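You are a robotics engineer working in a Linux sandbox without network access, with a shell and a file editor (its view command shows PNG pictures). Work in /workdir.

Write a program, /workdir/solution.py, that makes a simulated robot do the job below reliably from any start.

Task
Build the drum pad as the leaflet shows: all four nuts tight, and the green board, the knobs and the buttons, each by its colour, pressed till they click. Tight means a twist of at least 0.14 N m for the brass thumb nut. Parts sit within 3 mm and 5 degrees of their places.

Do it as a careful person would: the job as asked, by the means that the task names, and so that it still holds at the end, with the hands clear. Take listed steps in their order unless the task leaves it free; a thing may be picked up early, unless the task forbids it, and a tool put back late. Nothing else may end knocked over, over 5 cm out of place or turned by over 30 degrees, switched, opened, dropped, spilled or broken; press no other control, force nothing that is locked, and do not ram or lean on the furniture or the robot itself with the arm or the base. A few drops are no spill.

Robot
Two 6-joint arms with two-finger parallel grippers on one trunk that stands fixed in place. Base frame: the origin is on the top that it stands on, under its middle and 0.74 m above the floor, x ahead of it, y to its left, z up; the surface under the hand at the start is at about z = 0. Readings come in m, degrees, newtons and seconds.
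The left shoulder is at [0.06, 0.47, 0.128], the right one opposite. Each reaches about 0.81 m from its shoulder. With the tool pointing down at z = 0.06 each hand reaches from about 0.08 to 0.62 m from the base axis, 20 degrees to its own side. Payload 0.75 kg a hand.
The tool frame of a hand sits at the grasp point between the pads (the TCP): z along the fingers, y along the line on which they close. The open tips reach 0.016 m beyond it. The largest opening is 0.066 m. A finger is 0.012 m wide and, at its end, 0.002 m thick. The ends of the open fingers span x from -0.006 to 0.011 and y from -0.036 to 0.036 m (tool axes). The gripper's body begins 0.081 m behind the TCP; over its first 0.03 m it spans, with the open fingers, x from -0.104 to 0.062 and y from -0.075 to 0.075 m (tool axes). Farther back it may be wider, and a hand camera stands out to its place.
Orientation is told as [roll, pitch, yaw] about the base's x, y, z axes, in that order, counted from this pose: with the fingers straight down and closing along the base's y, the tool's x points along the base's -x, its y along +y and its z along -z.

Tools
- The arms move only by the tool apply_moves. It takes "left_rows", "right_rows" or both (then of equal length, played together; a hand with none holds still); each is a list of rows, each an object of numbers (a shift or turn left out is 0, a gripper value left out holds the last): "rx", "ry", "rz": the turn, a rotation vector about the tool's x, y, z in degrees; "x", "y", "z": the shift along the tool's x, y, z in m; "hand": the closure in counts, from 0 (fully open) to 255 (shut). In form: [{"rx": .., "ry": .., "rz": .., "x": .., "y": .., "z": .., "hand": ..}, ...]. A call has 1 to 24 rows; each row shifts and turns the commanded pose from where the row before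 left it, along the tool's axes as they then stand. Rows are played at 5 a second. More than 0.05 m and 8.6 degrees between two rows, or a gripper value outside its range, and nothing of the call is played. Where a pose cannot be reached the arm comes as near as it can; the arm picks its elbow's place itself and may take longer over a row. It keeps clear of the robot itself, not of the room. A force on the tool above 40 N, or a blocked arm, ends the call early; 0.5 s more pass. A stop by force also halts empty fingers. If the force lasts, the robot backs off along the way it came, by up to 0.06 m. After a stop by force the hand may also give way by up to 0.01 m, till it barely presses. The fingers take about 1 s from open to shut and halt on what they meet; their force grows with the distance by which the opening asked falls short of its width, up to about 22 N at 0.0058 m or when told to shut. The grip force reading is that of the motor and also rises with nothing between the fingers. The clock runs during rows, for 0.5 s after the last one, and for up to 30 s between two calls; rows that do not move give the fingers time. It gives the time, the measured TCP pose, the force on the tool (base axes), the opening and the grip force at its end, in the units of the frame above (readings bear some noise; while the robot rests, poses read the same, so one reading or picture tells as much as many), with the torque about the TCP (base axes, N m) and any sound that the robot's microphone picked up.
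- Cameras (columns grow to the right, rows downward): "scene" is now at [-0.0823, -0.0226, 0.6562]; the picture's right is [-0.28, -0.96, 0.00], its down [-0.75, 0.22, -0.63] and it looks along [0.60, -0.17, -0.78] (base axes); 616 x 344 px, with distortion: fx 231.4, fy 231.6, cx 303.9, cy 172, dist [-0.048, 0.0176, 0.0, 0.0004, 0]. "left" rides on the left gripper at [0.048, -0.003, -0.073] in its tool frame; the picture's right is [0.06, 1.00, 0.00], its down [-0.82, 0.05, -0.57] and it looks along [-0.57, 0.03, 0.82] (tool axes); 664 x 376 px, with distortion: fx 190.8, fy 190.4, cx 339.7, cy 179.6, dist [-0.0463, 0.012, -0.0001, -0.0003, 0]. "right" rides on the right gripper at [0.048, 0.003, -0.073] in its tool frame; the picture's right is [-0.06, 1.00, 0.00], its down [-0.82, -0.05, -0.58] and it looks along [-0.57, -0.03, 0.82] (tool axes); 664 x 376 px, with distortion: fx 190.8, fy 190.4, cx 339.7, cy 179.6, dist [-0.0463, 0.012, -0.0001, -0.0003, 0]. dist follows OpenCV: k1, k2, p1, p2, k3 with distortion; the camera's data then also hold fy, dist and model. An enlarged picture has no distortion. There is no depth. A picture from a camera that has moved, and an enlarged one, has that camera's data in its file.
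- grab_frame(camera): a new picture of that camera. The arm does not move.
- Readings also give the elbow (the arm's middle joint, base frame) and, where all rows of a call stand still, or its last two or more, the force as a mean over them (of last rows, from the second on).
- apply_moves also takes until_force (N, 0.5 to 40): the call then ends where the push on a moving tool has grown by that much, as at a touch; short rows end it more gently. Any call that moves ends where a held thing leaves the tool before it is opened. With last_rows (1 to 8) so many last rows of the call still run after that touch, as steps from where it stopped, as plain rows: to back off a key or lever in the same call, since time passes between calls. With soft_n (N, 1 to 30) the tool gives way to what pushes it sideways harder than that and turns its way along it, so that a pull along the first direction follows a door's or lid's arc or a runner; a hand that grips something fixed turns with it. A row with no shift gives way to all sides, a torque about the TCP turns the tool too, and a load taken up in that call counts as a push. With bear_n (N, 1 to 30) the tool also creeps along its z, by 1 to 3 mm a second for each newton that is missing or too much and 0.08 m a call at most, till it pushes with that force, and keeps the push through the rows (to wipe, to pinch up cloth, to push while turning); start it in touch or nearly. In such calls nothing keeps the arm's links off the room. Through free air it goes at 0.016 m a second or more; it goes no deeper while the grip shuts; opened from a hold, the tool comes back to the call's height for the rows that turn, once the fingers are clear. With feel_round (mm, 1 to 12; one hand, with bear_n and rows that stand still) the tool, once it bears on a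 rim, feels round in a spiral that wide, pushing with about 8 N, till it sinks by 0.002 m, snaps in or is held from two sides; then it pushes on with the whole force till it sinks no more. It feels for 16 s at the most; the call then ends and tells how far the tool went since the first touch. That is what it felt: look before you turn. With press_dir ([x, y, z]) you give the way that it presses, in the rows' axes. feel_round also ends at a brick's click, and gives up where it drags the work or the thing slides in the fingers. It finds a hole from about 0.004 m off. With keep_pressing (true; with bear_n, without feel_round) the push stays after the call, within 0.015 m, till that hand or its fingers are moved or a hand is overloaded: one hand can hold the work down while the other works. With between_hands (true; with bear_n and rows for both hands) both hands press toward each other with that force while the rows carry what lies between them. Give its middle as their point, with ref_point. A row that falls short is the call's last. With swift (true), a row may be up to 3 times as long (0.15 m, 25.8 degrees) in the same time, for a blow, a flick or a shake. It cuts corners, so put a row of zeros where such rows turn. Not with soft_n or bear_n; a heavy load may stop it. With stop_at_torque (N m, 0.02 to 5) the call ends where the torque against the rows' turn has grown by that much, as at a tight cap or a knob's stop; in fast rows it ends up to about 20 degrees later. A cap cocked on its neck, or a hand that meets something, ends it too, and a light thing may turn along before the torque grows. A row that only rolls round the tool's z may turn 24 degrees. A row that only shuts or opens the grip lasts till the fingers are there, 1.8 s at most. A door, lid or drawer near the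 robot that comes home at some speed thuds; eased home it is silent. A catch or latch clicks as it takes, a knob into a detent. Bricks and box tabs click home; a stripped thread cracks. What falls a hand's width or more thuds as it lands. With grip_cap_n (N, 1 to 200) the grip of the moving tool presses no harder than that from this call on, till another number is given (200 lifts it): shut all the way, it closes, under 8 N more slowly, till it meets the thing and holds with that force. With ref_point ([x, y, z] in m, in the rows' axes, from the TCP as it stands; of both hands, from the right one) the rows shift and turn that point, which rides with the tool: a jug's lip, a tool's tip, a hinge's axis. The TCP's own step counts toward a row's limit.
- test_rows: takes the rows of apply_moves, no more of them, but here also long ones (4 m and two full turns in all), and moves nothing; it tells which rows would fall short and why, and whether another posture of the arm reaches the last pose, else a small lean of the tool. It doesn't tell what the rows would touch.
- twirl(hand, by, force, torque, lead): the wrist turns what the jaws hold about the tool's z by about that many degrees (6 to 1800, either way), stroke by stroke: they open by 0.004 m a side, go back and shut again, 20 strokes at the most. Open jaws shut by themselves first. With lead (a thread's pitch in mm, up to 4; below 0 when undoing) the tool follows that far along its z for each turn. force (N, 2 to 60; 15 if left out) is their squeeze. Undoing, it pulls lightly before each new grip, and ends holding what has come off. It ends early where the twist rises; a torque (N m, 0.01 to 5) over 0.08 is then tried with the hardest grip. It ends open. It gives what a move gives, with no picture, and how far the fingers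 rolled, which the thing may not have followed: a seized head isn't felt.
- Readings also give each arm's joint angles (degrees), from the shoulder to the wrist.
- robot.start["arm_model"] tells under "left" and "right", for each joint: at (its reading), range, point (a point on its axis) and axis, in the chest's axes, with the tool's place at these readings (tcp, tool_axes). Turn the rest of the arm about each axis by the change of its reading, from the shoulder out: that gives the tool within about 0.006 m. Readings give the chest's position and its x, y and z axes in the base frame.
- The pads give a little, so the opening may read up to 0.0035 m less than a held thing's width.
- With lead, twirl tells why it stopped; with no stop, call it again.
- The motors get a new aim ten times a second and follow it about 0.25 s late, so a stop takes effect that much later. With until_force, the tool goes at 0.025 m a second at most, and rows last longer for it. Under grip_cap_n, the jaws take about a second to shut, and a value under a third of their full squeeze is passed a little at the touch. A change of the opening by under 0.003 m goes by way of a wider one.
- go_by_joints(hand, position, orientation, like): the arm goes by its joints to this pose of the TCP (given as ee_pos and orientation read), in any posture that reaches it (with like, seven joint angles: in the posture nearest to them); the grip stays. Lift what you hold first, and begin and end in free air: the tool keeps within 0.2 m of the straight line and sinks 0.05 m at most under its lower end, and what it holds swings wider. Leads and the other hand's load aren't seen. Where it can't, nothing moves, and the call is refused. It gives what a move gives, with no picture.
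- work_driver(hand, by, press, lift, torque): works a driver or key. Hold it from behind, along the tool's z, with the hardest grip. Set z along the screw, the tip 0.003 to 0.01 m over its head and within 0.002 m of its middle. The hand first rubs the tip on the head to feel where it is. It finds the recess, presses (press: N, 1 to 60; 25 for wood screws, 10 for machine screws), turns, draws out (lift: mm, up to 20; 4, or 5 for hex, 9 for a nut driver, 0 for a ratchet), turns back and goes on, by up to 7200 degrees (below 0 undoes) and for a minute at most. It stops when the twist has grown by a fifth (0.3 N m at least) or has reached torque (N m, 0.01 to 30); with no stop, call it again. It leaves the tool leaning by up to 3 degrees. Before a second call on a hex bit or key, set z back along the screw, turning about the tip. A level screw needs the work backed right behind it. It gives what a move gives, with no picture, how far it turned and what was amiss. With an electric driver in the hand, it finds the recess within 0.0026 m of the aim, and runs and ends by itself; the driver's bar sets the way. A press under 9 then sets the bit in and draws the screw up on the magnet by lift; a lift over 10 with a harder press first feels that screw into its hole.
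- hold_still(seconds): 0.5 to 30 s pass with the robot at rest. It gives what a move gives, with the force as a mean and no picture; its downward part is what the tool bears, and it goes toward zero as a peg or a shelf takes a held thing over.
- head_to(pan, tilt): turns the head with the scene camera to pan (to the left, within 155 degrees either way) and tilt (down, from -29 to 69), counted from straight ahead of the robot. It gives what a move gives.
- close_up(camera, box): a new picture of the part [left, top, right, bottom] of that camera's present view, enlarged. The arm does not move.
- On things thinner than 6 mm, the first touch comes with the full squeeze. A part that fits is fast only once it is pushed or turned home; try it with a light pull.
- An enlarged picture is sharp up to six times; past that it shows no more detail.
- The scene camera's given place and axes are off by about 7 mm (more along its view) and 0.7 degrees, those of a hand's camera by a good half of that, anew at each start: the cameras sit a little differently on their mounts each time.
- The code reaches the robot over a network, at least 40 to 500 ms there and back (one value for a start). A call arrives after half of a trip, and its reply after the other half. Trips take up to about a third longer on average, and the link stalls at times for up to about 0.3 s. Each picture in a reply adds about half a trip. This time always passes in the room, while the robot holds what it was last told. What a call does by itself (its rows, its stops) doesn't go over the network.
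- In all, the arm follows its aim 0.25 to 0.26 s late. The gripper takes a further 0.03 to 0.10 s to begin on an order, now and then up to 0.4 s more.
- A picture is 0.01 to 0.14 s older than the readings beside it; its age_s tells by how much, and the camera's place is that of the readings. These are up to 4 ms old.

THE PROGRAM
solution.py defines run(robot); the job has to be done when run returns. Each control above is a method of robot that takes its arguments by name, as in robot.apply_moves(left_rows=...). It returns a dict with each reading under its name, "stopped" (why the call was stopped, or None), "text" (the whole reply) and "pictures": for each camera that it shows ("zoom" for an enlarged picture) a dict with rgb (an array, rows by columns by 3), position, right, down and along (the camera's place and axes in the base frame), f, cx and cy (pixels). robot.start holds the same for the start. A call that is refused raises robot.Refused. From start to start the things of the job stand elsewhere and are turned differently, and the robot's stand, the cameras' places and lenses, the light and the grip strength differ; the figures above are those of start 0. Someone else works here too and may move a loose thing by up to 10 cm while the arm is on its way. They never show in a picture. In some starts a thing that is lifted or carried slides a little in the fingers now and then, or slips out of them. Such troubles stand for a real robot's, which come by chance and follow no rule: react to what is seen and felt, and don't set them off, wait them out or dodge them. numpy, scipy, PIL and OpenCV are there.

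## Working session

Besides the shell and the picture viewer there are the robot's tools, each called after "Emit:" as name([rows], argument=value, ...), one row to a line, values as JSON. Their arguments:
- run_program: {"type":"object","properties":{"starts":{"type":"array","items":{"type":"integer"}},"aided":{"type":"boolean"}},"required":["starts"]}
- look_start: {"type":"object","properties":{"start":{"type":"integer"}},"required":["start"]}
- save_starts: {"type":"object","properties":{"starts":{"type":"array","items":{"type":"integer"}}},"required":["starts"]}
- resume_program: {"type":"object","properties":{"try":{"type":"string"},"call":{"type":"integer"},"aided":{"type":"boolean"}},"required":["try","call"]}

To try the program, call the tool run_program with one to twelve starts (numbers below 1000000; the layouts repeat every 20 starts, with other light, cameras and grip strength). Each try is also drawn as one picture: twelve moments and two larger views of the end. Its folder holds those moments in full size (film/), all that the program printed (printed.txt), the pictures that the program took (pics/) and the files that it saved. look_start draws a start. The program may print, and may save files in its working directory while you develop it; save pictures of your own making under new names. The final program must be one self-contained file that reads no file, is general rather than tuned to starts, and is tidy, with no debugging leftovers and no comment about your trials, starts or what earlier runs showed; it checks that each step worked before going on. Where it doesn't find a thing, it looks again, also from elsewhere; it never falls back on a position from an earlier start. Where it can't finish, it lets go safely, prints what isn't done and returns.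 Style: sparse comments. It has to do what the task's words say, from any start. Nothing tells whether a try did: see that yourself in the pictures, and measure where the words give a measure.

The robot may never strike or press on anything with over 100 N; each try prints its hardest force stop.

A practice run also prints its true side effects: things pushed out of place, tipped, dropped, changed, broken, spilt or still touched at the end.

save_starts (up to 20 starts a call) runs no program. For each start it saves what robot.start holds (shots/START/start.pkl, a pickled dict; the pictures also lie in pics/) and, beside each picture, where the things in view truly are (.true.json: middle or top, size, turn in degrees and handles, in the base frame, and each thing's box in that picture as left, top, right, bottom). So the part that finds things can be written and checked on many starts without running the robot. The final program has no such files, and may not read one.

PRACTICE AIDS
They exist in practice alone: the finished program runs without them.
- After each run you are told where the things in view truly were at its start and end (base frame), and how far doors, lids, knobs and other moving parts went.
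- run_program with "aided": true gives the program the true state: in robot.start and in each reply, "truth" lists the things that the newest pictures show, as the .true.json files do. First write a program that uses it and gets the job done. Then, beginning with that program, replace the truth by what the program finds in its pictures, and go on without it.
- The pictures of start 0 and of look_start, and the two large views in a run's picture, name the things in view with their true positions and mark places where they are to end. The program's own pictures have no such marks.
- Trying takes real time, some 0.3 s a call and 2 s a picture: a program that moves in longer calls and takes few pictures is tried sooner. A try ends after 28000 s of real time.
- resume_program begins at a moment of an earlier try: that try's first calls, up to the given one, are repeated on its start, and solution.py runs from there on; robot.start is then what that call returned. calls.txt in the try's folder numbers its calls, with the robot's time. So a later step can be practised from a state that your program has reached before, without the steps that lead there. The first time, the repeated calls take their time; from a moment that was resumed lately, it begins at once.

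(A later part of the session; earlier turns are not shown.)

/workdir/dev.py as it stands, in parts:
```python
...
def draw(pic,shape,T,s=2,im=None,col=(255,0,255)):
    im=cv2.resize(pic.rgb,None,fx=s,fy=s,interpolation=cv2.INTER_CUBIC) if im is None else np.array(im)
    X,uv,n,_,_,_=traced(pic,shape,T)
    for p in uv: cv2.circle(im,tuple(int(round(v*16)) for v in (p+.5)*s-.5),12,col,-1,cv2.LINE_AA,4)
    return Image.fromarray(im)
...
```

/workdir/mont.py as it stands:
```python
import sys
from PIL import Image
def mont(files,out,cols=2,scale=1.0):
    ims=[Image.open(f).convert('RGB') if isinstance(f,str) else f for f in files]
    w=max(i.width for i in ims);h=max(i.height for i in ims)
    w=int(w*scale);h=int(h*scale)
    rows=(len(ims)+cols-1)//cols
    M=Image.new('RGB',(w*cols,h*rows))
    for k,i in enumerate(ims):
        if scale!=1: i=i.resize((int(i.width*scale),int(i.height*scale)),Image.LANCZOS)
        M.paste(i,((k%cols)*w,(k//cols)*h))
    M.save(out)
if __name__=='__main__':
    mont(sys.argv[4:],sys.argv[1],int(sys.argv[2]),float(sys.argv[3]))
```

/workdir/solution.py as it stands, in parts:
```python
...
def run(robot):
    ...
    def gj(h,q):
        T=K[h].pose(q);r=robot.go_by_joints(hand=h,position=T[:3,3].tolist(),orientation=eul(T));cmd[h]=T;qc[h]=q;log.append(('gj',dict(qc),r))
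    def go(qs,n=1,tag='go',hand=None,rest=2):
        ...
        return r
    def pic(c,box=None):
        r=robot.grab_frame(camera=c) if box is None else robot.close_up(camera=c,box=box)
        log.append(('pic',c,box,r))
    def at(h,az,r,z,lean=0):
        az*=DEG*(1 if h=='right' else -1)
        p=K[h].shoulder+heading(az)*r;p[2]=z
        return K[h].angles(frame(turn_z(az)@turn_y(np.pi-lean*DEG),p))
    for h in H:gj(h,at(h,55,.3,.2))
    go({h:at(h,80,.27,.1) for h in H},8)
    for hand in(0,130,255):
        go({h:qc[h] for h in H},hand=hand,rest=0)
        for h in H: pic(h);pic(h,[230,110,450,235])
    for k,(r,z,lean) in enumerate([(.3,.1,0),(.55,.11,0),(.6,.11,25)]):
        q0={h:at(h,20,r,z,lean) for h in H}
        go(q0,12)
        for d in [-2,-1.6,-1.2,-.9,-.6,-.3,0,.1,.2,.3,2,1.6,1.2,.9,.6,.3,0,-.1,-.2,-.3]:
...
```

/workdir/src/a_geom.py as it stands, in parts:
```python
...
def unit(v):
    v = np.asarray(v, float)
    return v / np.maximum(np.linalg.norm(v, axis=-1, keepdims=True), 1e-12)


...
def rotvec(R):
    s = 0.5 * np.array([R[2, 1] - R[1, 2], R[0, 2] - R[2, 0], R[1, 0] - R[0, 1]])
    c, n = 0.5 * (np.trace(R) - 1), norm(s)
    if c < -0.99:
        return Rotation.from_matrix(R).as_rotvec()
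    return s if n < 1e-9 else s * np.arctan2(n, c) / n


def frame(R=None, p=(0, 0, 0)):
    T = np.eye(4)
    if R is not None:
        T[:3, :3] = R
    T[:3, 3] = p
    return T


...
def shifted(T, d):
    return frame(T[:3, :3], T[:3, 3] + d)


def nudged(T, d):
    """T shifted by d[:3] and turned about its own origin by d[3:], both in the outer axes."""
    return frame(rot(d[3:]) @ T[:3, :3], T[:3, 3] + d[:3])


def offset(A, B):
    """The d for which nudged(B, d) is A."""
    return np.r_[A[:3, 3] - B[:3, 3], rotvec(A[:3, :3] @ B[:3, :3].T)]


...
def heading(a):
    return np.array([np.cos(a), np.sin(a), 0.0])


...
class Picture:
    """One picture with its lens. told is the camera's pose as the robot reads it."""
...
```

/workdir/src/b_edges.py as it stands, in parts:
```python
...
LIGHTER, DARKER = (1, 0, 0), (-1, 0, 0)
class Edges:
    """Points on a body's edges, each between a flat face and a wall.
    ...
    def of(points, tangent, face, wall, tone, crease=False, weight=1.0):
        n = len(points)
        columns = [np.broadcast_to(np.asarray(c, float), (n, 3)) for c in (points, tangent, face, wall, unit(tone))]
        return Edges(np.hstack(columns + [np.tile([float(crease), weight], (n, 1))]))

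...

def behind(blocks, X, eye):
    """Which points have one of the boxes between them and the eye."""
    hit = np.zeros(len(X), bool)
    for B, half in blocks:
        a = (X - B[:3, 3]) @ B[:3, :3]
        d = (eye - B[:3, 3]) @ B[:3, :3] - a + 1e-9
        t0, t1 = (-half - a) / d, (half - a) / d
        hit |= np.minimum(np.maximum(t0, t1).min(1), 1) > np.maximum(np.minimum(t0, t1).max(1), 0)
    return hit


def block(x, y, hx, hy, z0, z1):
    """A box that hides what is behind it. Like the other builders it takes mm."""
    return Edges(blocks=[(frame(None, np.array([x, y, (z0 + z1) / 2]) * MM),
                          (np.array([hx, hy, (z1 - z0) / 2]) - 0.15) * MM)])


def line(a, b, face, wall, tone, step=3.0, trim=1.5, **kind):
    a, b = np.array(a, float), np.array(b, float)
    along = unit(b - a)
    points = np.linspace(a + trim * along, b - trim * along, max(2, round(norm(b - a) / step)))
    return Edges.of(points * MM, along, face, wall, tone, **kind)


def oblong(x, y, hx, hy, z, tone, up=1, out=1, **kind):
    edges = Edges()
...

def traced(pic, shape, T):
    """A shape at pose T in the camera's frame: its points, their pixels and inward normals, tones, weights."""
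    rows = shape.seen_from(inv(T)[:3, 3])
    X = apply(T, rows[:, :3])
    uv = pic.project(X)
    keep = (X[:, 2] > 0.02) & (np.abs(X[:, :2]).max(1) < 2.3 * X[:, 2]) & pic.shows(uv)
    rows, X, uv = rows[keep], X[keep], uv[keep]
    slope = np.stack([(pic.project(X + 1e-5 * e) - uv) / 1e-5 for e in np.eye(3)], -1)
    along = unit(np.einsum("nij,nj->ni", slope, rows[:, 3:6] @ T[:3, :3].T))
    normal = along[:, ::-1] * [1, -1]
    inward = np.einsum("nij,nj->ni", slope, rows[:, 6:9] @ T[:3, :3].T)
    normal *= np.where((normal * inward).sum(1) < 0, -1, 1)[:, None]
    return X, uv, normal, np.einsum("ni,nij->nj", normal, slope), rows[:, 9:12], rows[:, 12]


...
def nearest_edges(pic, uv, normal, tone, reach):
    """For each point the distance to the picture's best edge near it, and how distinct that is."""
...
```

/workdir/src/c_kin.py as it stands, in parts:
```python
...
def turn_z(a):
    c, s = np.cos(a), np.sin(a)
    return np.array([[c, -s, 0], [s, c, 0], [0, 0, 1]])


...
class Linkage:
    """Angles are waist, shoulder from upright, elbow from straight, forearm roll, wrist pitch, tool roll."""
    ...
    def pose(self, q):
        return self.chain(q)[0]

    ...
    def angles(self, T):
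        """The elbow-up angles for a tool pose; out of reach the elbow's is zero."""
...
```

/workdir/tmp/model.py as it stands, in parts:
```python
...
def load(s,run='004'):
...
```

```bash
cd /workdir; cat > tmp/an4.py <<'EOF'
import sys;sys.path.insert(0,'/workdir')
from dev import *
np.set_printoptions(linewidth=220,formatter={'float':lambda x:f'{x:5.2f}'})
def rd(r,h):return frame(Rotation.from_euler('xyz',r[h+'_orientation'],degrees=True).as_matrix()@DOWN,r[h+'_ee_pos'])
I=[0,1,3,4,5,6]
for s in(20,21,19):
    L=pickle.load(open(f'/workdir/runs/005_start{s}/log.pkl','rb'))
    for h in('right','left'):
        K=Linkage(L[0][1],h);sg=np.array([1,1,1,1,1,1]) if h=='right' else np.array([-1,1,1,-1,1,-1])
        off=K.angles(K.first_pose)-sg*np.radians(L[0][1]['arm_model'][h]['at'])[I]
        for k in range(3):
            E=[e for e in L if e[0]==f'fr{k}'];Q=[sg*np.radians(e[2][h+'_joint angles'])[I]+off for e in E]
            c=np.array([(e[1][h]-q)/DEG for e,q in zip(E,Q)]);o=np.array([offset(rd(e[2],h),K.pose(q)) for e,q in zip(E,Q)])*[1e3,1e3,1e3,57,57,57]
            if s==20 and h=='right' and k>0:print(c.T,off/DEG)
            if s<21:print(s,h,k,'+',c[6:11].mean(0),'-',c[16:].mean(0),'pose-fk',o.std(0))
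EOF
python tmp/an4.py; cat > tmp/v.py <<'EOF'
import sys;sys.path.insert(0,'/workdir')
from dev import *
L=pickle.load(open(f'/workdir/runs/005_start19/log.pkl','rb'))
P=[Picture(list(e[3]['pictures'].values())[0]) for e in L if e[0]=='pic' and e[1]=='right']
mont([Image.fromarray((255*(p.rgb/255)**.7).astype('u1')) for p in P],'/workdir/tmp/a.png',2)
EOF
python tmp/v.py
```

```text
20 right 0 + [ 0.13 -0.16 -0.30  0.13  0.22 -0.12] - [-0.21 -1.12 -0.91 -0.12 -0.01 -0.04] pose-fk [ 0.27  0.19  0.31  0.03  0.06  0.06]
[[-0.10  0.20  0.30  0.30  0.30  0.40  0.30  0.10  0.20  0.20 -0.20 -0.50 -0.40 -0.50 -0.50 -0.30 -0.40 -0.40 -0.10 -0.20]
 [-1.76 -1.36 -0.96 -0.66 -0.56 -0.56 -0.36 -0.56 -0.76 -0.66 -0.36 -0.86 -1.26 -1.56 -1.76 -2.06 -2.26 -2.36 -1.86 -1.96]
 [-1.63 -1.03 -0.83 -0.53 -0.73 -0.43 -0.83 -0.83 -0.63 -0.43 -0.33 -0.53 -0.23 -0.53 -0.53 -0.33 -0.33 -0.43 -0.63 -0.83]
 [ 0.13  0.33  0.13  0.13  0.03  0.03 -0.07  0.13  0.13  0.23  0.33  0.03 -0.17 -0.17  0.03  0.03  0.03 -0.07 -0.07 -0.17]
 [ 0.53  0.53  0.83  0.43  0.33  0.33  0.53  0.33 -0.07  0.23  0.53 -0.17 -0.27  0.03  0.03 -0.37  0.03 -0.27  0.33 -0.07]
 [-0.24 -0.04  0.06 -0.04  0.26  0.16  0.06 -0.04 -0.04 -0.04  0.06 -0.14 -0.44 -0.34 -0.14 -0.34 -0.14 -0.04 -0.14 -0.14]] [-0.00 11.22 -11.22 -0.03 -0.04  0.03]
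20 right 1 + [ 0.12 -0.54 -0.61  0.15  0.31  0.00] - [-0.28 -2.11 -0.56 -0.07  0.00 -0.11] pose-fk [ 0.14  0.27  0.33  0.04  0.06  0.04]
[[ 0.10  0.30  0.40  0.50  0.20  0.40  0.50  0.40  0.40  0.40  0.30 -0.10 -0.20 -0.30 -0.40 -0.40 -0.40 -0.30 -0.30 -0.30]
 [-2.38 -1.98 -1.58 -1.28 -0.98 -0.68 -0.58 -0.58 -0.48 -0.48 -0.48 -0.98 -1.38 -1.68 -1.98 -2.08 -2.08 -2.08 -2.08 -2.08]
 [-0.29  0.21 -0.19  0.11  0.01  0.11 -0.29 -0.29 -0.49 -0.69  0.01 -0.49 -0.69 -0.49 -0.69 -0.99 -0.99 -0.99 -1.09 -0.59]
 [-0.07  0.23  0.03 -0.07  0.33 -0.07 -0.17 -0.07  0.03  0.13  0.13 -0.17 -0.07 -0.07  0.13 -0.17 -0.17 -0.27  0.03 -0.07]
 [-0.79 -0.59  0.11 -0.29 -0.29  0.01 -0.09  0.11  0.41  0.41 -0.09 -0.09 -0.49 -0.59 -0.29 -0.39 -0.29 -0.19 -0.19 -0.59]
 [-0.24  0.16  0.36  0.36 -0.04  0.16  0.46  0.26  0.16  0.06  0.36  0.06  0.06 -0.14 -0.24  0.06 -0.24 -0.04 -0.04 -0.04]] [-0.00 11.22 -11.22 -0.03 -0.04  0.03]
20 right 2 + [ 0.40 -0.52 -0.35  0.01  0.15  0.26] - [-0.33 -2.08 -0.92 -0.12 -0.32 -0.09] pose-fk [ 0.20  0.29  0.32  0.05  0.06  0.06]
20 left 0 + [ 0.40 -0.31  0.05  0.09  0.05  0.31] - [-0.15 -1.08 -0.77 -0.12 -0.16 -0.15] pose-fk [ 0.21  0.20  0.20  0.04  0.05  0.05]
20 left 1 + [ 0.20 -0.81 -0.33  0.15  0.07  0.17] - [-0.23 -2.14 -0.95 -0.24  0.01 -0.25] pose-fk [ 0.21  0.23  0.34  0.04  0.06  0.05]
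20 left 2 + [ 0.26 -0.35 -0.47  0.06  0.02  0.31] - [-0.18 -2.14 -0.69 -0.15 -0.31 -0.13] pose-fk [ 0.20  0.28  0.39  0.04  0.06  0.04]
19 right 0 + [ 0.17 -0.35  0.00  0.09  0.08  0.29] - [-0.22 -1.14 -0.78  0.04 -0.16 -0.28] pose-fk [ 0.19  0.20  0.20  0.04  0.05  0.07]
19 right 1 + [ 0.08 -0.44 -0.65  0.15  0.34  0.14] - [-0.25 -2.24 -0.61 -0.04 -0.18 -0.14] pose-fk [ 0.17  0.28  0.27  0.03  0.05  0.05]
19 right 2 + [ 0.22 -0.45 -0.28  0.13 -0.01  0.42] - [-0.15 -2.09 -0.73 -0.16 -0.21 -0.06] pose-fk [ 0.22  0.23  0.39  0.04  0.06  0.04]
19 left 0 + [ 0.20 -0.34 -0.01  0.12  0.10  0.27] - [-0.40 -1.27 -0.78  0.08 -0.03 -0.23] pose-fk [ 0.21  0.19  0.27  0.04  0.06  0.05]
19 left 1 + [ 0.18 -0.35 -0.80  0.30  0.38  0.15] - [-0.33 -2.07 -0.52 -0.10 -0.18 -0.33] pose-fk [ 0.20  0.27  0.34  0.02  0.04  0.04]
19 left 2 + [ 0.26 -0.47 -0.53  0.22  0.09  0.11] - [-0.28 -1.96 -0.84 -0.25 -0.04 -0.10] pose-fk [ 0.24  0.21  0.46  0.06  0.05  0.05]
```

View /workdir/tmp/a.png

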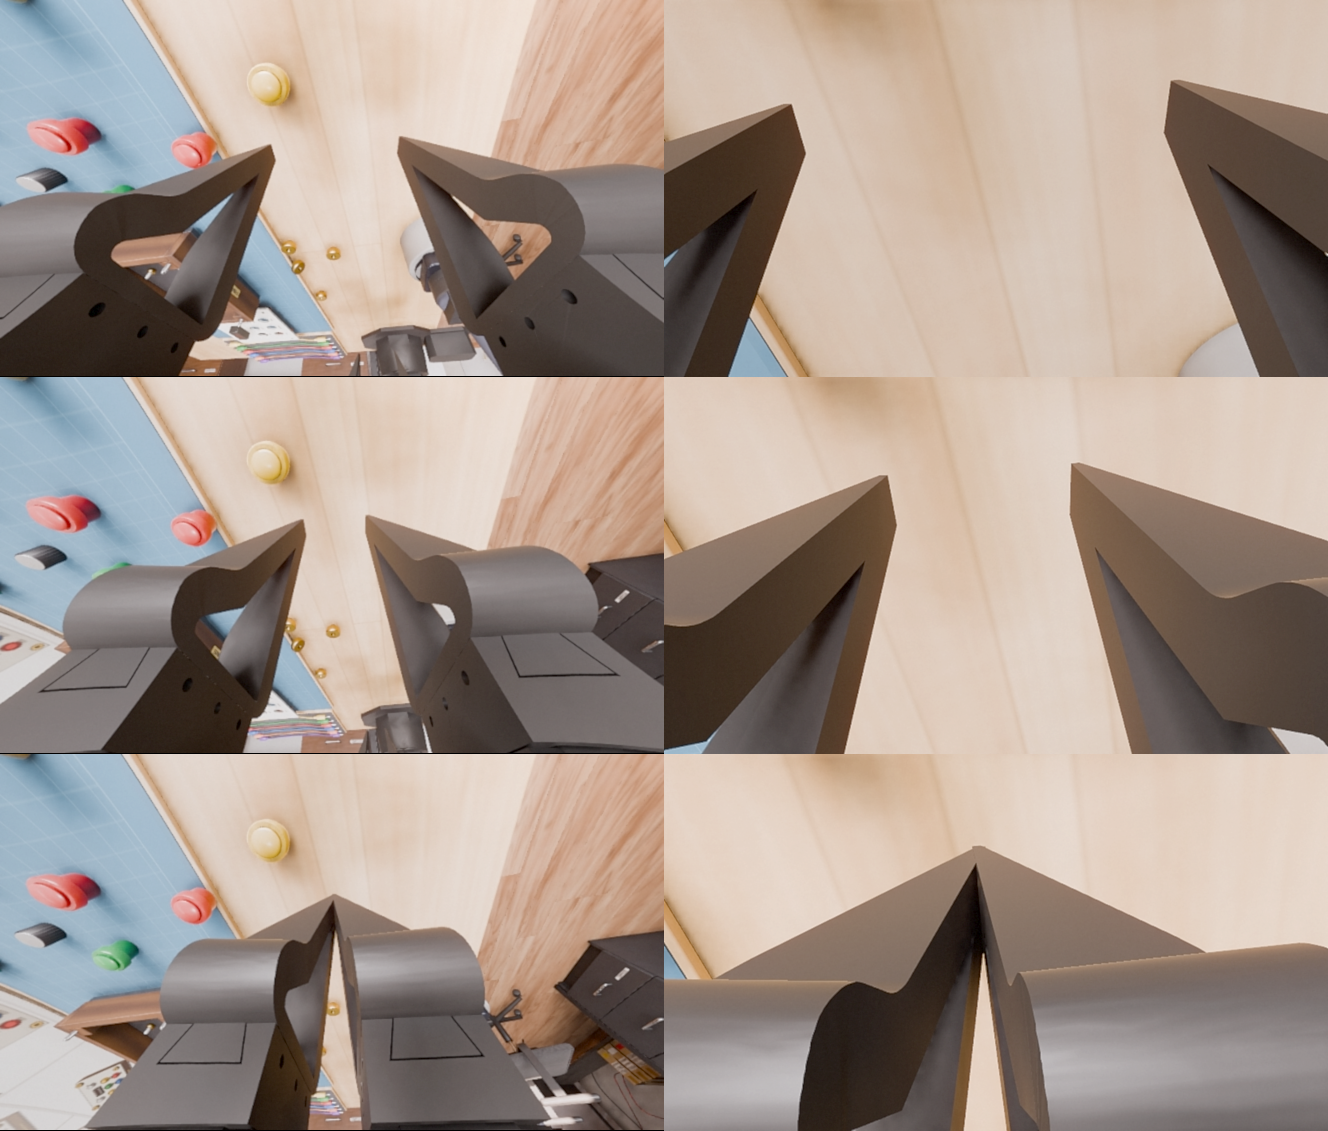

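```bash
cd /workdir; python - <<'EOF'
s=open('solution.py').read()
i=s.index("    for h in H:gj(h,at(h,55")
s=s[:i]+'''    h='right';gj(h,at(h,20,.45,.2));q0=at(h,20,.53,.09);go({h:q0},6);t0=time.time()
    for j in(3,4,0):
        for d in[0,.1,.2,.3,.4,.5,.6,.7,.8,.7,.6,.5,.4,.3,.2,.1,0]:go({h:q0+np.eye(6)[j]*d*DEG},tag=f'j{j}',rest=1)
    print(time.time()-t0)
    for i in range(8):
        go({h:at(h,20,.53,.12)},2,rest=0);go({h:q0},3,tag='rep',rest=1)
    for i in range(4):go({h:q0},tag='still',rest=0)
    for i in range(3):log.append(('hold',dict(qc),robot.hold_still(seconds=2)))
    pickle.dump(log,open('log.pkl','wb'))
'''
open('solution.py','w').write(s)
EOF
cat > tmp/an4.py <<'EOF'
import sys;sys.path.insert(0,'/workdir')
from dev import *
np.set_printoptions(linewidth=220,formatter={'float':lambda x:f'{x:4.1f}'})
L=pickle.load(open(f'/workdir/runs/006_start18/log.pkl','rb'));h='right'
for tag in('j3','j4','j0','rep','still','hold'):
    E=[e for e in L if e[0]==tag];P=np.array([e[2][h+'_ee_pos'] for e in E])
    print(tag);print((((P-[.06,-.47,0])@turn_z(20*DEG)-[.53,0,.09])*1e3).T);Q=np.array([e[2][h+'_joint angles'] for e in E])[:,[0,1,3,4,5,6]];print((Q-Q[0]).T[np.ptp(Q,axis=0)>.15])
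EOF
```

```text
(no output)
```

Emit:
run_program(starts=[18])

```text
start 18: the program ran to its end; ended at 86 s after 76 calls; force stops 0; side effects: none; picture: runs/006_start18/film.png
truly, at the start (base frame, m): block battery middle [0.47, -0.102, 0.017], turned 87.0 degrees; small loudspeaker middle [0.466, -0.001, 0.017], turned -24.0 degrees; top plate middle [0.34, 0.232, 0.029], turned -90.0 degrees; encoder board middle [0.475, -0.23, 0.038], turned -90.0 degrees; brass thumb nut middle [0.099, 0.089, 0.007], turned -127.0 degrees; brass thumb nut middle [0.144, 0.073, 0.007], turned -156.0 degrees; brass thumb nut middle [0.148, -0.019, 0.007], turned -175.0 degrees; brass thumb nut middle [0.177, -0.082, 0.016], turned 139.0 degrees; yellow arcade button middle [0.118, -0.223, 0.014], turned 98.0 degrees; green arcade button middle [0.25, -0.163, 0.023], turned -105.0 degrees; yellow arcade button middle [0.279, -0.301, 0.023], turned -90.0 degrees; red arcade button middle [0.304, -0.254, 0.023], turned -126.0 degrees; blue arcade button middle [0.122, -0.285, 0.014], turned 153.0 degrees; red arcade button middle [0.118, -0.133, 0.014], turned 9.0 degrees; encoder knob middle [0.344, -0.134, 0.018], turned 21.0 degrees; encoder knob middle [0.351, -0.232, 0.018], turned 13.0 degrees
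truly, at the end (base frame, m): block battery middle [0.47, -0.102, 0.017], turned 87.0 degrees; small loudspeaker middle [0.466, -0.001, 0.017], turned -24.0 degrees; top plate middle [0.34, 0.232, 0.029], turned -90.0 degrees; encoder board middle [0.475, -0.23, 0.038], turned -90.0 degrees; brass thumb nut middle [0.099, 0.089, 0.007], turned -127.0 degrees; brass thumb nut middle [0.144, 0.073, 0.007], turned -156.0 degrees; brass thumb nut middle [0.148, -0.019, 0.007], turned -175.0 degrees; brass thumb nut middle [0.177, -0.082, 0.016], turned 139.0 degrees; yellow arcade button middle [0.118, -0.223, 0.014], turned 98.0 degrees; green arcade button middle [0.25, -0.163, 0.023], turned -105.0 degrees; yellow arcade button middle [0.279, -0.301, 0.023], turned -90.0 degrees; red arcade button middle [0.304, -0.254, 0.023], turned -126.0 degrees; blue arcade button middle [0.122, -0.285, 0.014], turned 153.0 degrees; red arcade button middle [0.118, -0.133, 0.014], turned 9.0 degrees; encoder knob middle [0.344, -0.134, 0.018], turned 21.0 degrees; encoder knob middle [0.351, -0.232, 0.018], turned 13.0 degrees
53.78826713562012
```

```bash
cd /workdir; python tmp/an4.py
```

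```text
j3
[[-5.0 -3.9 -3.8 -3.7 -3.5 -2.9 -2.8 -3.0 -4.0 -3.7 -3.6 -3.5 -3.4 -3.2 -2.6 -2.6 -2.9]
 [ 0.4  0.3  0.2  0.3  0.4  1.4  1.4  1.5  2.9  2.8  2.7  2.7  1.2  1.2  1.5  1.4 -0.3]
 [-13.0 -12.1 -12.0 -11.9 -11.9 -11.9 -11.9 -11.9 -11.5 -11.3 -11.3 -11.2 -10.6 -10.5 -10.5 -10.6 -10.5]]
[[ 0.0  0.1  0.1  0.1  0.1  0.2  0.2  0.2  0.1  0.2  0.2  0.2  0.2  0.2  0.2  0.2  0.2]
 [ 0.0 -0.2 -0.3 -0.3 -0.4 -0.4 -0.4 -0.4 -0.4 -0.5 -0.5 -0.6 -0.7 -0.8 -0.8 -0.8 -0.8]
 [ 0.0  0.0  0.0  0.0  0.0  0.3  0.3  0.3  0.7  0.7  0.7  0.7  0.3  0.3  0.3  0.3 -0.2]
 [ 0.0  0.0  0.1  0.1  0.1 -0.1 -0.2 -0.1  0.2  0.3  0.3  0.3  0.4  0.4  0.3  0.3  0.3]]
j4
[[-3.0 -2.7 -2.9 -3.0 -3.1 -3.3 -3.4 -3.7 -5.2 -5.2 -5.7 -5.6 -5.3 -5.1 -2.6 -2.7 -2.8]
 [-0.3 -0.2 -0.2 -0.2 -0.1 -0.1 -0.1 -0.1 -0.4 -0.4 -0.4 -0.4 -0.2 -0.1 -0.6 -0.6 -0.5]
 [-10.6 -10.7 -10.8 -10.9 -11.1 -11.3 -11.4 -11.2 -11.5 -11.5 -11.4 -11.4 -10.5 -10.2 -11.5 -11.6 -11.7]]
[[ 0.0  0.0  0.0  0.1  0.1  0.1  0.2  0.2  0.2  0.2  0.2  0.2  0.0 -0.1  0.1  0.1  0.2]
 [ 0.0 -0.1  0.0  0.0  0.0  0.0  0.0  0.1  0.5  0.5  0.6  0.6  0.8  0.8 -0.1 -0.1 -0.1]]
j0
[[-2.8 -2.9 -2.9 -2.1 -2.3 -2.4 -2.4 -2.2 -2.4 -2.5 -2.5 -2.6 -2.7 -2.7 -3.2 -3.1 -2.8]
 [-0.5 -0.5 -0.4  1.2  1.4  1.5  1.7  2.1  4.5  4.6  4.6  4.6  4.5  4.4  4.3  4.1  2.6]
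 [-11.7 -11.7 -11.7 -12.0 -12.3 -12.4 -12.5 -12.5 -12.5 -12.5 -12.5 -12.6 -12.6 -12.5 -12.4 -12.3 -12.3]]
[[ 0.0  0.0  0.0  0.1  0.1  0.1  0.2  0.2  0.5  0.5  0.5  0.5  0.5  0.5  0.4  0.4  0.3]
 [ 0.0  0.0  0.0 -0.1  0.0  0.0  0.0  0.0  0.0  0.0  0.0  0.1  0.1  0.1  0.1  0.1  0.0]
 [ 0.0 -0.1 -0.1  0.2  0.3  0.3  0.3  0.3  0.3  0.3  0.3  0.3  0.3  0.3  0.3  0.3  0.3]
 [ 0.0  0.0  0.0 -0.2 -0.3 -0.3 -0.3 -0.3 -0.3 -0.3 -0.3 -0.3 -0.3 -0.3 -0.2 -0.1 -0.1]]
rep
[[-1.7 -1.5 -1.5 -1.4 -0.8 -3.7 -0.7 -1.4]
 [ 1.8  1.9  1.8  1.7  1.7  1.7  1.5  1.4]
 [-10.8 -9.6 -10.4 -9.7 -8.8 -15.1 -8.4 -9.6]]
[[ 0.0 -0.1  0.0 -0.1 -0.2  0.8 -0.3  0.0]
 [ 0.0  0.3  0.1  0.2  0.2 -0.3  0.2  0.1]]
still
[[-1.4 -1.6 -1.7 -1.7]
 [ 1.4  1.3  1.4  1.4]
 [-9.8 -9.9 -10.0 -10.1]]
[]
hold
[[-1.8 -2.0 -2.3]
 [ 1.2  1.2  1.1]
 [-10.3 -10.6 -10.9]]
[]
```

```bash
cd /workdir; python - <<'EOF'
s=open('solution.py').read()
i=s.index("    h='right';gj(h")
s=s[:i]+'''    h='right';gj(h,at(h,20,.45,.2));q0=at(h,20,.53,.09);go({h:q0},6);t0=time.time()
    rng=np.random.default_rng(1);k=K[h];T0=k.pose(q0)
    def play(qs,tag,rest=1):
        R=[]
        for q in qs:
            T=k.pose(q);S=inv(cmd[h])@T;cmd[h]=T
            R.append(dict(zip(('x','y','z','rx','ry','rz'),np.r_[S[:3,3],rotvec(S[:3,:3])/DEG].tolist())))
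        qc[h]=q;log.append((tag,dict(qc),robot.apply_moves(right_rows=R+[{'x':0}]*rest)))
    back=np.array([.8,1.9,1.2,0,0,.8])*DEG
    for tag,sr in(('a',0),('b',.3)):
        for i in range(12):
            q=k.angles(nudged(T0,rng.uniform(-1,1,6)*np.r_[.0015,.0015,0,[sr*DEG]*3]))
            play([q-back,q-back,q-back/2,q],tag)
    for i in range(10): play([q0-back,q0-back,q0-back/2,q0],'same')
    for i in range(12): play([k.angles(shifted(T0,[0,0,-.0015*i]))],'down')
    for i in range(12): play([k.angles(shifted(T0,heading(110*DEG)*.0005*i))],'tang')
    for i in range(12): play([q0+np.eye(6)[4]*DEG*(i%2)],'j4')
    for i in range(12): play([q0+np.eye(6)[5]*DEG*3*(i%2)],'j5')
    pickle.dump(log,open('log.pkl','wb'))
'''
open('solution.py','w').write(s)
EOF
cat > tmp/an4.py <<'EOF'
import sys;sys.path.insert(0,'/workdir')
from dev import *
np.set_printoptions(linewidth=220,formatter={'float':lambda x:f'{x:5.2f}'})
L=pickle.load(open(sorted(glob.glob('/workdir/runs/*/log.pkl'))[-1],'rb'));h='right';K=Linkage(L[0][1],h)
for tag in dict.fromkeys(e[0] for e in L[3:]):
    E=[e for e in L if e[0]==tag];P=np.array([e[2][h+'_ee_pos']-K.pose(e[1][h])[:3,3] for e in E])
    print(tag);print(((P@turn_z(20*DEG))*1e3).T);Q=np.array([np.array(e[2][h+'_joint angles'])[[0,1,3,4,5,6]]+[0,11.22,-11.22,0,0,0]-e[1][h]/DEG for e in E]);print('  q mean',Q[1:].mean(0),'sd',Q[1:].std(0));print('  q5',Q[:,4])
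EOF
```

```text
(no output)
```

Emit:
run_program(starts=[18])

```text
start 18: the program ran to its end; ended at 107 s after 84 calls; force stops 0; side effects: none; picture: runs/007_start18/film.png
truly, at the start (base frame, m): block battery middle [0.47, -0.102, 0.017], turned 87.0 degrees; small loudspeaker middle [0.466, -0.001, 0.017], turned -24.0 degrees; top plate middle [0.34, 0.232, 0.029], turned -90.0 degrees; encoder board middle [0.475, -0.23, 0.038], turned -90.0 degrees; brass thumb nut middle [0.099, 0.089, 0.007], turned -127.0 degrees; brass thumb nut middle [0.144, 0.073, 0.007], turned -156.0 degrees; brass thumb nut middle [0.148, -0.019, 0.007], turned -175.0 degrees; brass thumb nut middle [0.177, -0.082, 0.016], turned 139.0 degrees; yellow arcade button middle [0.118, -0.223, 0.014], turned 98.0 degrees; green arcade button middle [0.25, -0.163, 0.023], turned -105.0 degrees; yellow arcade button middle [0.279, -0.301, 0.023], turned -90.0 degrees; red arcade button middle [0.304, -0.254, 0.023], turned -126.0 degrees; blue arcade button middle [0.122, -0.285, 0.014], turned 153.0 degrees; red arcade button middle [0.118, -0.133, 0.014], turned 9.0 degrees; encoder knob middle [0.344, -0.134, 0.018], turned 21.0 degrees; encoder knob middle [0.351, -0.232, 0.018], turned 13.0 degrees
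truly, at the end (base frame, m): block battery middle [0.47, -0.102, 0.017], turned 87.0 degrees; small loudspeaker middle [0.466, -0.001, 0.017], turned -24.0 degrees; top plate middle [0.34, 0.232, 0.029], turned -90.0 degrees; encoder board middle [0.475, -0.23, 0.038], turned -90.0 degrees; brass thumb nut middle [0.099, 0.089, 0.007], turned -127.0 degrees; brass thumb nut middle [0.144, 0.073, 0.007], turned -156.0 degrees; brass thumb nut middle [0.148, -0.019, 0.007], turned -175.0 degrees; brass thumb nut middle [0.177, -0.082, 0.016], turned 139.0 degrees; yellow arcade button middle [0.118, -0.223, 0.014], turned 98.0 degrees; green arcade button middle [0.25, -0.163, 0.023], turned -105.0 degrees; yellow arcade button middle [0.279, -0.301, 0.023], turned -90.0 degrees; red arcade button middle [0.304, -0.254, 0.023], turned -126.0 degrees; blue arcade button middle [0.122, -0.285, 0.014], turned 153.0 degrees; red arcade button middle [0.118, -0.133, 0.014], turned 9.0 degrees; encoder knob middle [0.344, -0.134, 0.018], turned 21.0 degrees; encoder knob middle [0.351, -0.232, 0.018], turned 13.0 degrees
```

```bash
cd /workdir; python tmp/an4.py
```

```text
a
[[-0.94  0.18 -1.54 -1.99  0.17 -1.51 -0.53 -0.74 -0.94 -1.51 -1.92 -0.27]
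 [-2.66 -3.26 -4.16 -3.28 -2.98 -2.13 -4.23 -1.70 -2.35 -2.66 -2.48 -2.55]
 [-7.30 -4.90 -5.60 -8.20 -7.20 -9.60 -6.40 -7.10 -7.70 -8.90 -8.70 -4.90]]
  q mean [-0.30  0.64  0.28 -0.05 -0.16 -0.29] sd [ 0.09  0.13  0.37  0.08  0.29  0.19]
  q5 [-0.20  0.24  0.24 -0.49 -0.20 -0.53  0.15  0.10 -0.57 -0.35 -0.28 -0.07]
b
[[-0.55 -3.16 -2.63 -3.96 -2.32 -1.60 -2.96 -2.38 -3.40 -2.51 -3.36 -2.47]
 [-2.61 -2.50 -1.87 -3.25 -3.59 -3.11 -1.05 -0.90 -2.05 -2.90 -0.90 -3.86]
 [-5.40 -5.90 -7.70 -8.70 -4.50 -5.50 -6.90 -6.50 -8.50 -8.00 -9.20 -8.20]]
  q mean [-0.23  0.34  0.81 -0.09 -0.22 -0.24] sd [ 0.11  0.18  0.29  0.06  0.21  0.19]
  q5 [ 0.07 -0.51 -0.09 -0.39  0.02 -0.03 -0.34 -0.22  0.09 -0.41 -0.52 -0.04]
same
[[-2.16 -2.29 -2.02 -0.72 -1.25 -0.95 -1.32 -1.52 -1.42 -2.34]
 [-2.91 -2.97 -2.21 -3.33 -0.69 -2.50 -2.36 -3.78 -3.50 -2.52]
 [-7.80 -8.70 -9.00 -6.70 -6.90 -7.90 -6.10 -6.70 -7.20 -7.50]]
  q mean [-0.25  0.51  0.52 -0.11 -0.23 -0.28] sd [ 0.10  0.08  0.17  0.07  0.15  0.20]
  q5 [ 0.10 -0.40 -0.50 -0.20 -0.30 -0.10 -0.30 -0.10 -0.20  0.00]
down
[[-2.43 -1.80 -2.18 -2.24 -2.27 -2.52 -2.39 -1.73 -2.29 -2.10 -1.44 -1.34]
 [-2.49 -2.51 -2.37 -2.24 -2.33 -2.14 -2.08 -2.00 -1.80 -1.86 -1.79 -1.82]
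 [-7.70 -6.60 -6.90 -6.70 -6.80 -7.40 -6.20 -6.10 -6.50 -5.90 -5.80 -5.20]]
  q mean [-0.16  0.53  0.28 -0.20  0.13 -0.16] sd [ 0.05  0.04  0.13  0.00  0.10  0.05]
  q5 [ 0.00  0.05  0.00  0.15  0.10  0.05  0.19  0.04  0.08  0.23  0.27  0.31]
tang
[[-4.72 -4.50 -4.37 -4.37 -4.04 -4.01 -3.51 -3.57 -3.57 -3.54 -3.84 -3.77]
 [-1.76 -2.24 -2.68 -2.86 -3.05 -3.46 -3.18 -3.55 -4.05 -3.60 -3.46 -3.78]
 [-14.60 -14.50 -14.30 -13.90 -13.80 -13.80 -13.70 -13.70 -13.70 -13.70 -13.40 -13.40]]
  q mean [-0.25  1.11  0.66 -0.20  0.13 -0.25] sd [ 0.05  0.04  0.08  0.00  0.05  0.05]
  q5 [ 0.10  0.10  0.10  0.20  0.20  0.20  0.10  0.10  0.10  0.10  0.10  0.09]
j4
[[-3.72 -3.95 -3.64 -1.67 -4.03 -3.02 -2.07 -2.04 -3.58 -3.99 -5.58 -3.64]
 [ 1.60  2.20  2.10  2.02  1.60  1.23  1.74  1.30  1.97  1.79  1.74  1.88]
 [-13.30 -13.03 -13.40 -13.33 -13.70 -13.33 -13.50 -14.73 -14.70 -16.53 -16.50 -16.13]]
  q mean [ 0.20  1.09  0.82 -0.06 -0.25  0.30] sd [ 0.00  0.00  0.26  0.09  0.30  0.00]
  q5 [ 0.10  0.10  0.10 -0.50  0.20 -0.10 -0.30 -0.60 -0.20 -0.60 -0.10 -0.70]
j5
[[-4.88 -4.83 -4.79 -4.23 -3.90 -3.90 -4.58 -5.19 -4.77 -4.15 -3.84 -3.97]
 [ 1.91  1.47  1.56  1.36  1.66  1.66  1.27  1.07  1.34  0.69  1.54  1.48]
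 [-16.30 -16.20 -16.10 -15.30 -14.80 -14.80 -14.50 -14.40 -14.30 -14.50 -14.20 -14.20]]
  q mean [ 0.18  1.07  1.01 -0.05 -0.16 -0.17] sd [ 0.04  0.04  0.10  0.09  0.14  0.42]
  q5 [-0.30 -0.40 -0.30 -0.30 -0.30 -0.20 -0.10  0.10  0.00 -0.10 -0.10 -0.10]
```

```bash
cd /workdir; python - <<'EOF'
s=open('src/b_edges.py').read()
i=s.index('def behind(');j=s.index('def line(')
s=s[:i]+'''def behind(blocks, X, eye):
    """Which points have one of the boxes or drums between them and the eye."""
    hit = np.zeros(len(X), bool)
    for B, half in blocks:
        a = (X - B[:3, 3]) @ B[:3, :3]
        d = (eye - B[:3, 3]) @ B[:3, :3] - a + 1e-9
        if len(half) == 3:
            t0, t1 = (-half - a) / d, (half - a) / d
        else:
            dd = (d[:, :2] ** 2).sum(1)
            nearest = -(a[:, :2] * d[:, :2]).sum(1) / dd
            chord = np.sqrt(np.maximum(nearest ** 2 - ((a[:, :2] ** 2).sum(1) - half[0] ** 2) / dd, 0))
            t0 = np.stack([nearest - chord, (-half[1] - a[:, 2]) / d[:, 2]], 1)
            t1 = np.stack([nearest + chord, (half[1] - a[:, 2]) / d[:, 2]], 1)
        hit |= np.minimum(np.maximum(t0, t1).min(1), 1) > np.maximum(np.minimum(t0, t1).max(1), 0)
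    return hit


def block(x, y, half, z0, z1):
    """A box, or with one half size a drum, that hides what is behind it. The builders take mm."""
    return Edges(blocks=[(frame(None, np.array([x, y, (z0 + z1) / 2]) * MM),
                          (np.r_[half, (z1 - z0) / 2] - 0.15) * MM)])


'''+s[j:]
s=s.replace('''def traced(''','''def flank(x, y, r0, z0, r1, z1, tone, levels=4, n=48, **kind):
    """The sides of a drum or cone; only those on the outline are ever used."""
    a = np.repeat(np.arange(n) * 2 * np.pi / n, levels)
    t = np.tile((np.arange(levels) + 0.7) / (levels + 0.4), n)[:, None]
    before, radial, after = (np.stack([np.cos(a + d), np.sin(a + d), 0 * a], 1) for d in (-np.pi / n, 0, np.pi / n))
    points = radial * (r0 + t * (r1 - r0)) + EZ * (z0 + t * (z1 - z0)) + [x, y, 0]
    faces = [unit(side * (z1 - z0) + EZ * (r0 - r1)) for side in (before, after)]
    return Edges.of(points * MM, unit(radial * (r1 - r0) + EZ * (z1 - z0)), *faces, tone, **kind)


def traced(''',1)
open('src/b_edges.py','w').write(s)
EOF
cat >> dev.py <<'EOF'
def tune(build,x,sig,reaches,verbose=True):
    """build(x)-> list of (pic, shape in camera frame with fixed topology); x dict."""
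    keys=list(sig);x0=np.array([x[k] for k in keys],float);S=np.array([sig[k] for k in keys],float)
    for reach in reaches:
        base=build(x);G=[]
        for pic,sh in base:
            s2=Edges(sh.table.copy(),sh.blocks);s2.table[:,16]=np.arange(len(sh.table))
            X,uv,n,sl,tone,idx=traced(pic,s2,np.eye(4));idx=idx.astype(int)
            r,w=nearest_edges(pic,uv,n,tone,reach) if len(idx) else (np.zeros(0),)*2
            G.append((idx,sl,r,w*sh.table[idx,16]/(1+(r/(.4*reach))**2)**2))
        J=[]
        for k in keys:
            y=dict(x);y[k]+=1e-4
            J.append(np.concatenate([((b.table[g[0],:3]-a.table[g[0],:3])*g[1]).sum(1)/1e-4 for (_,a),(_,b),g in zip(base,build(y),G)]))
        J=np.array(J).T;r=np.concatenate([g[2] for g in G]);w=np.concatenate([g[3] for g in G])/(.4*reach)**2
        cur=np.array([x[k] for k in keys])
        d=np.linalg.solve(J.T@(J*w[:,None])+np.diag(1/S**2),J.T@(w*r)-(cur-x0)/S**2)
        for k,v in zip(keys,d):x[k]+=v
    if verbose:print('rms',round(np.sqrt((w*r*r).sum()/w.sum()),2),'in',round(float((w*(.4*reach)**2).mean()),2))
    return x
U6=np.r_[[MM]*3,[DEG]*3]
EOF
cat > tmp/fing.py <<'EOF'
import sys;sys.path.insert(0,'/workdir')
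from dev import *
def fingers(x,width):
    e=Edges();t=np.linspace(.06,1,14)[:,None]
    for s in(1,-1):
        w=width*500*x['gain']+x['w0']
        for a,b,inw in(((x['xf'],s*(w+x['t']),16),(x['xf']+x['sx'],s*(w+x['t']+x['sy']),-14),(0,s,0)),((5,s*w,16),(-5,s*w,16),(0,0,1)),((-x['xf'],s*w,16),(-x['xf']+x['bx'],s*(w+x['by']),-14),(-1,0,0))):
            a,b=np.array(a),np.array(b);e+=Edges.of((a+t*(b-a))*MM,unit(b-a),unit([48,0,-89]),inw,DARKER,crease=True)
    return e
V=[];x=dict(gain=1,w0=0,xf=6,t=1.5,sx=6,sy=9,bx=0,by=0);sig=dict(w0=2,xf=1,t=1,sx=5,sy=5,bx=3,by=1)
for s in(20,21,19):
    L=pickle.load(open(f'/workdir/runs/005_start{s}/log.pkl','rb'))
    for e in L[1:]:
        if e[0]=='go':r=e[2]
        if e[0]=='pic' and e[2]:
            h=e[1];m=inv(Linkage(L[0][1],h).first_pose)@Picture(L[0][1]['pictures'][h]).told
            V.append((Picture(e[3]['pictures']['zoom']),f'{s}{h}',m,r[h+'_gripper_width']))
            for i in range(6):x[f'{s}{h}{i}']=0;sig[f'{s}{h}{i}']=3 if i<3 else .25
print([v[3] for v in V])
def build(x):
    out=[]
    for P,k,m,w in V:
        f=fingers(x,w)
        if w<.01:f.table[np.tile(np.arange(42)>=14,2),16]=0
        out.append((P,f.at(inv(nudged(m,np.array([x[f'{k}{i}'] for i in range(6)])*U6)))))
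    return out
tune(build,x,sig,[40,40,30,20,14,10,7,5,3,2,2,2,1.5,1.5])
print({k:round(float(v),2) for k,v in x.items()})
mont([draw(p,s,np.eye(4),.7) for p,s in build(x)[:6]],'/workdir/tmp/a.png',3)
EOF
python tmp/fing.py
```

```text
[0.0661, 0.0661, 0.0319, 0.0319, 0.0, 0.0, 0.066, 0.066, 0.0321, 0.0321, 0.0, 0.0, 0.066, 0.066, 0.032, 0.032, 0.0, 0.0]
rms 0.23 in 0.44
{'gain': 1.0, 'w0': -0.05, 'xf': 5.27, 't': -0.16, 'sx': 6.3, 'sy': 12.79, 'bx': -10.49, 'by': 2.9, '20left0': -5.37, '20left1': -0.41, '20left2': -1.32, '20left3': -0.22, '20left4': -0.07, '20left5': 0.05, '20right0': -2.4, '20right1': 0.5, '20right2': 1.68, '20right3': 0.22, '20right4': -0.37, '20right5': 0.14, '21left0': 1.6, '21left1': 3.06, '21left2': -6.46, '21left3': 0.18, '21left4': 0.05, '21left5': -0.31, '21right0': -0.86, '21right1': 0.26, '21right2': -3.35, '21right3': 0.1, '21right4': 0.17, '21right5': 0.23, '19left0': -5.13, '19left1': 2.7, '19left2': 2.0, '19left3': 0.18, '19left4': 0.02, '19left5': 0.2, '19right0': -3.61, '19right1': 1.72, '19right2': -2.18, '19right3': 0.05, '19right4': -0.13, '19right5': 0.24}
```

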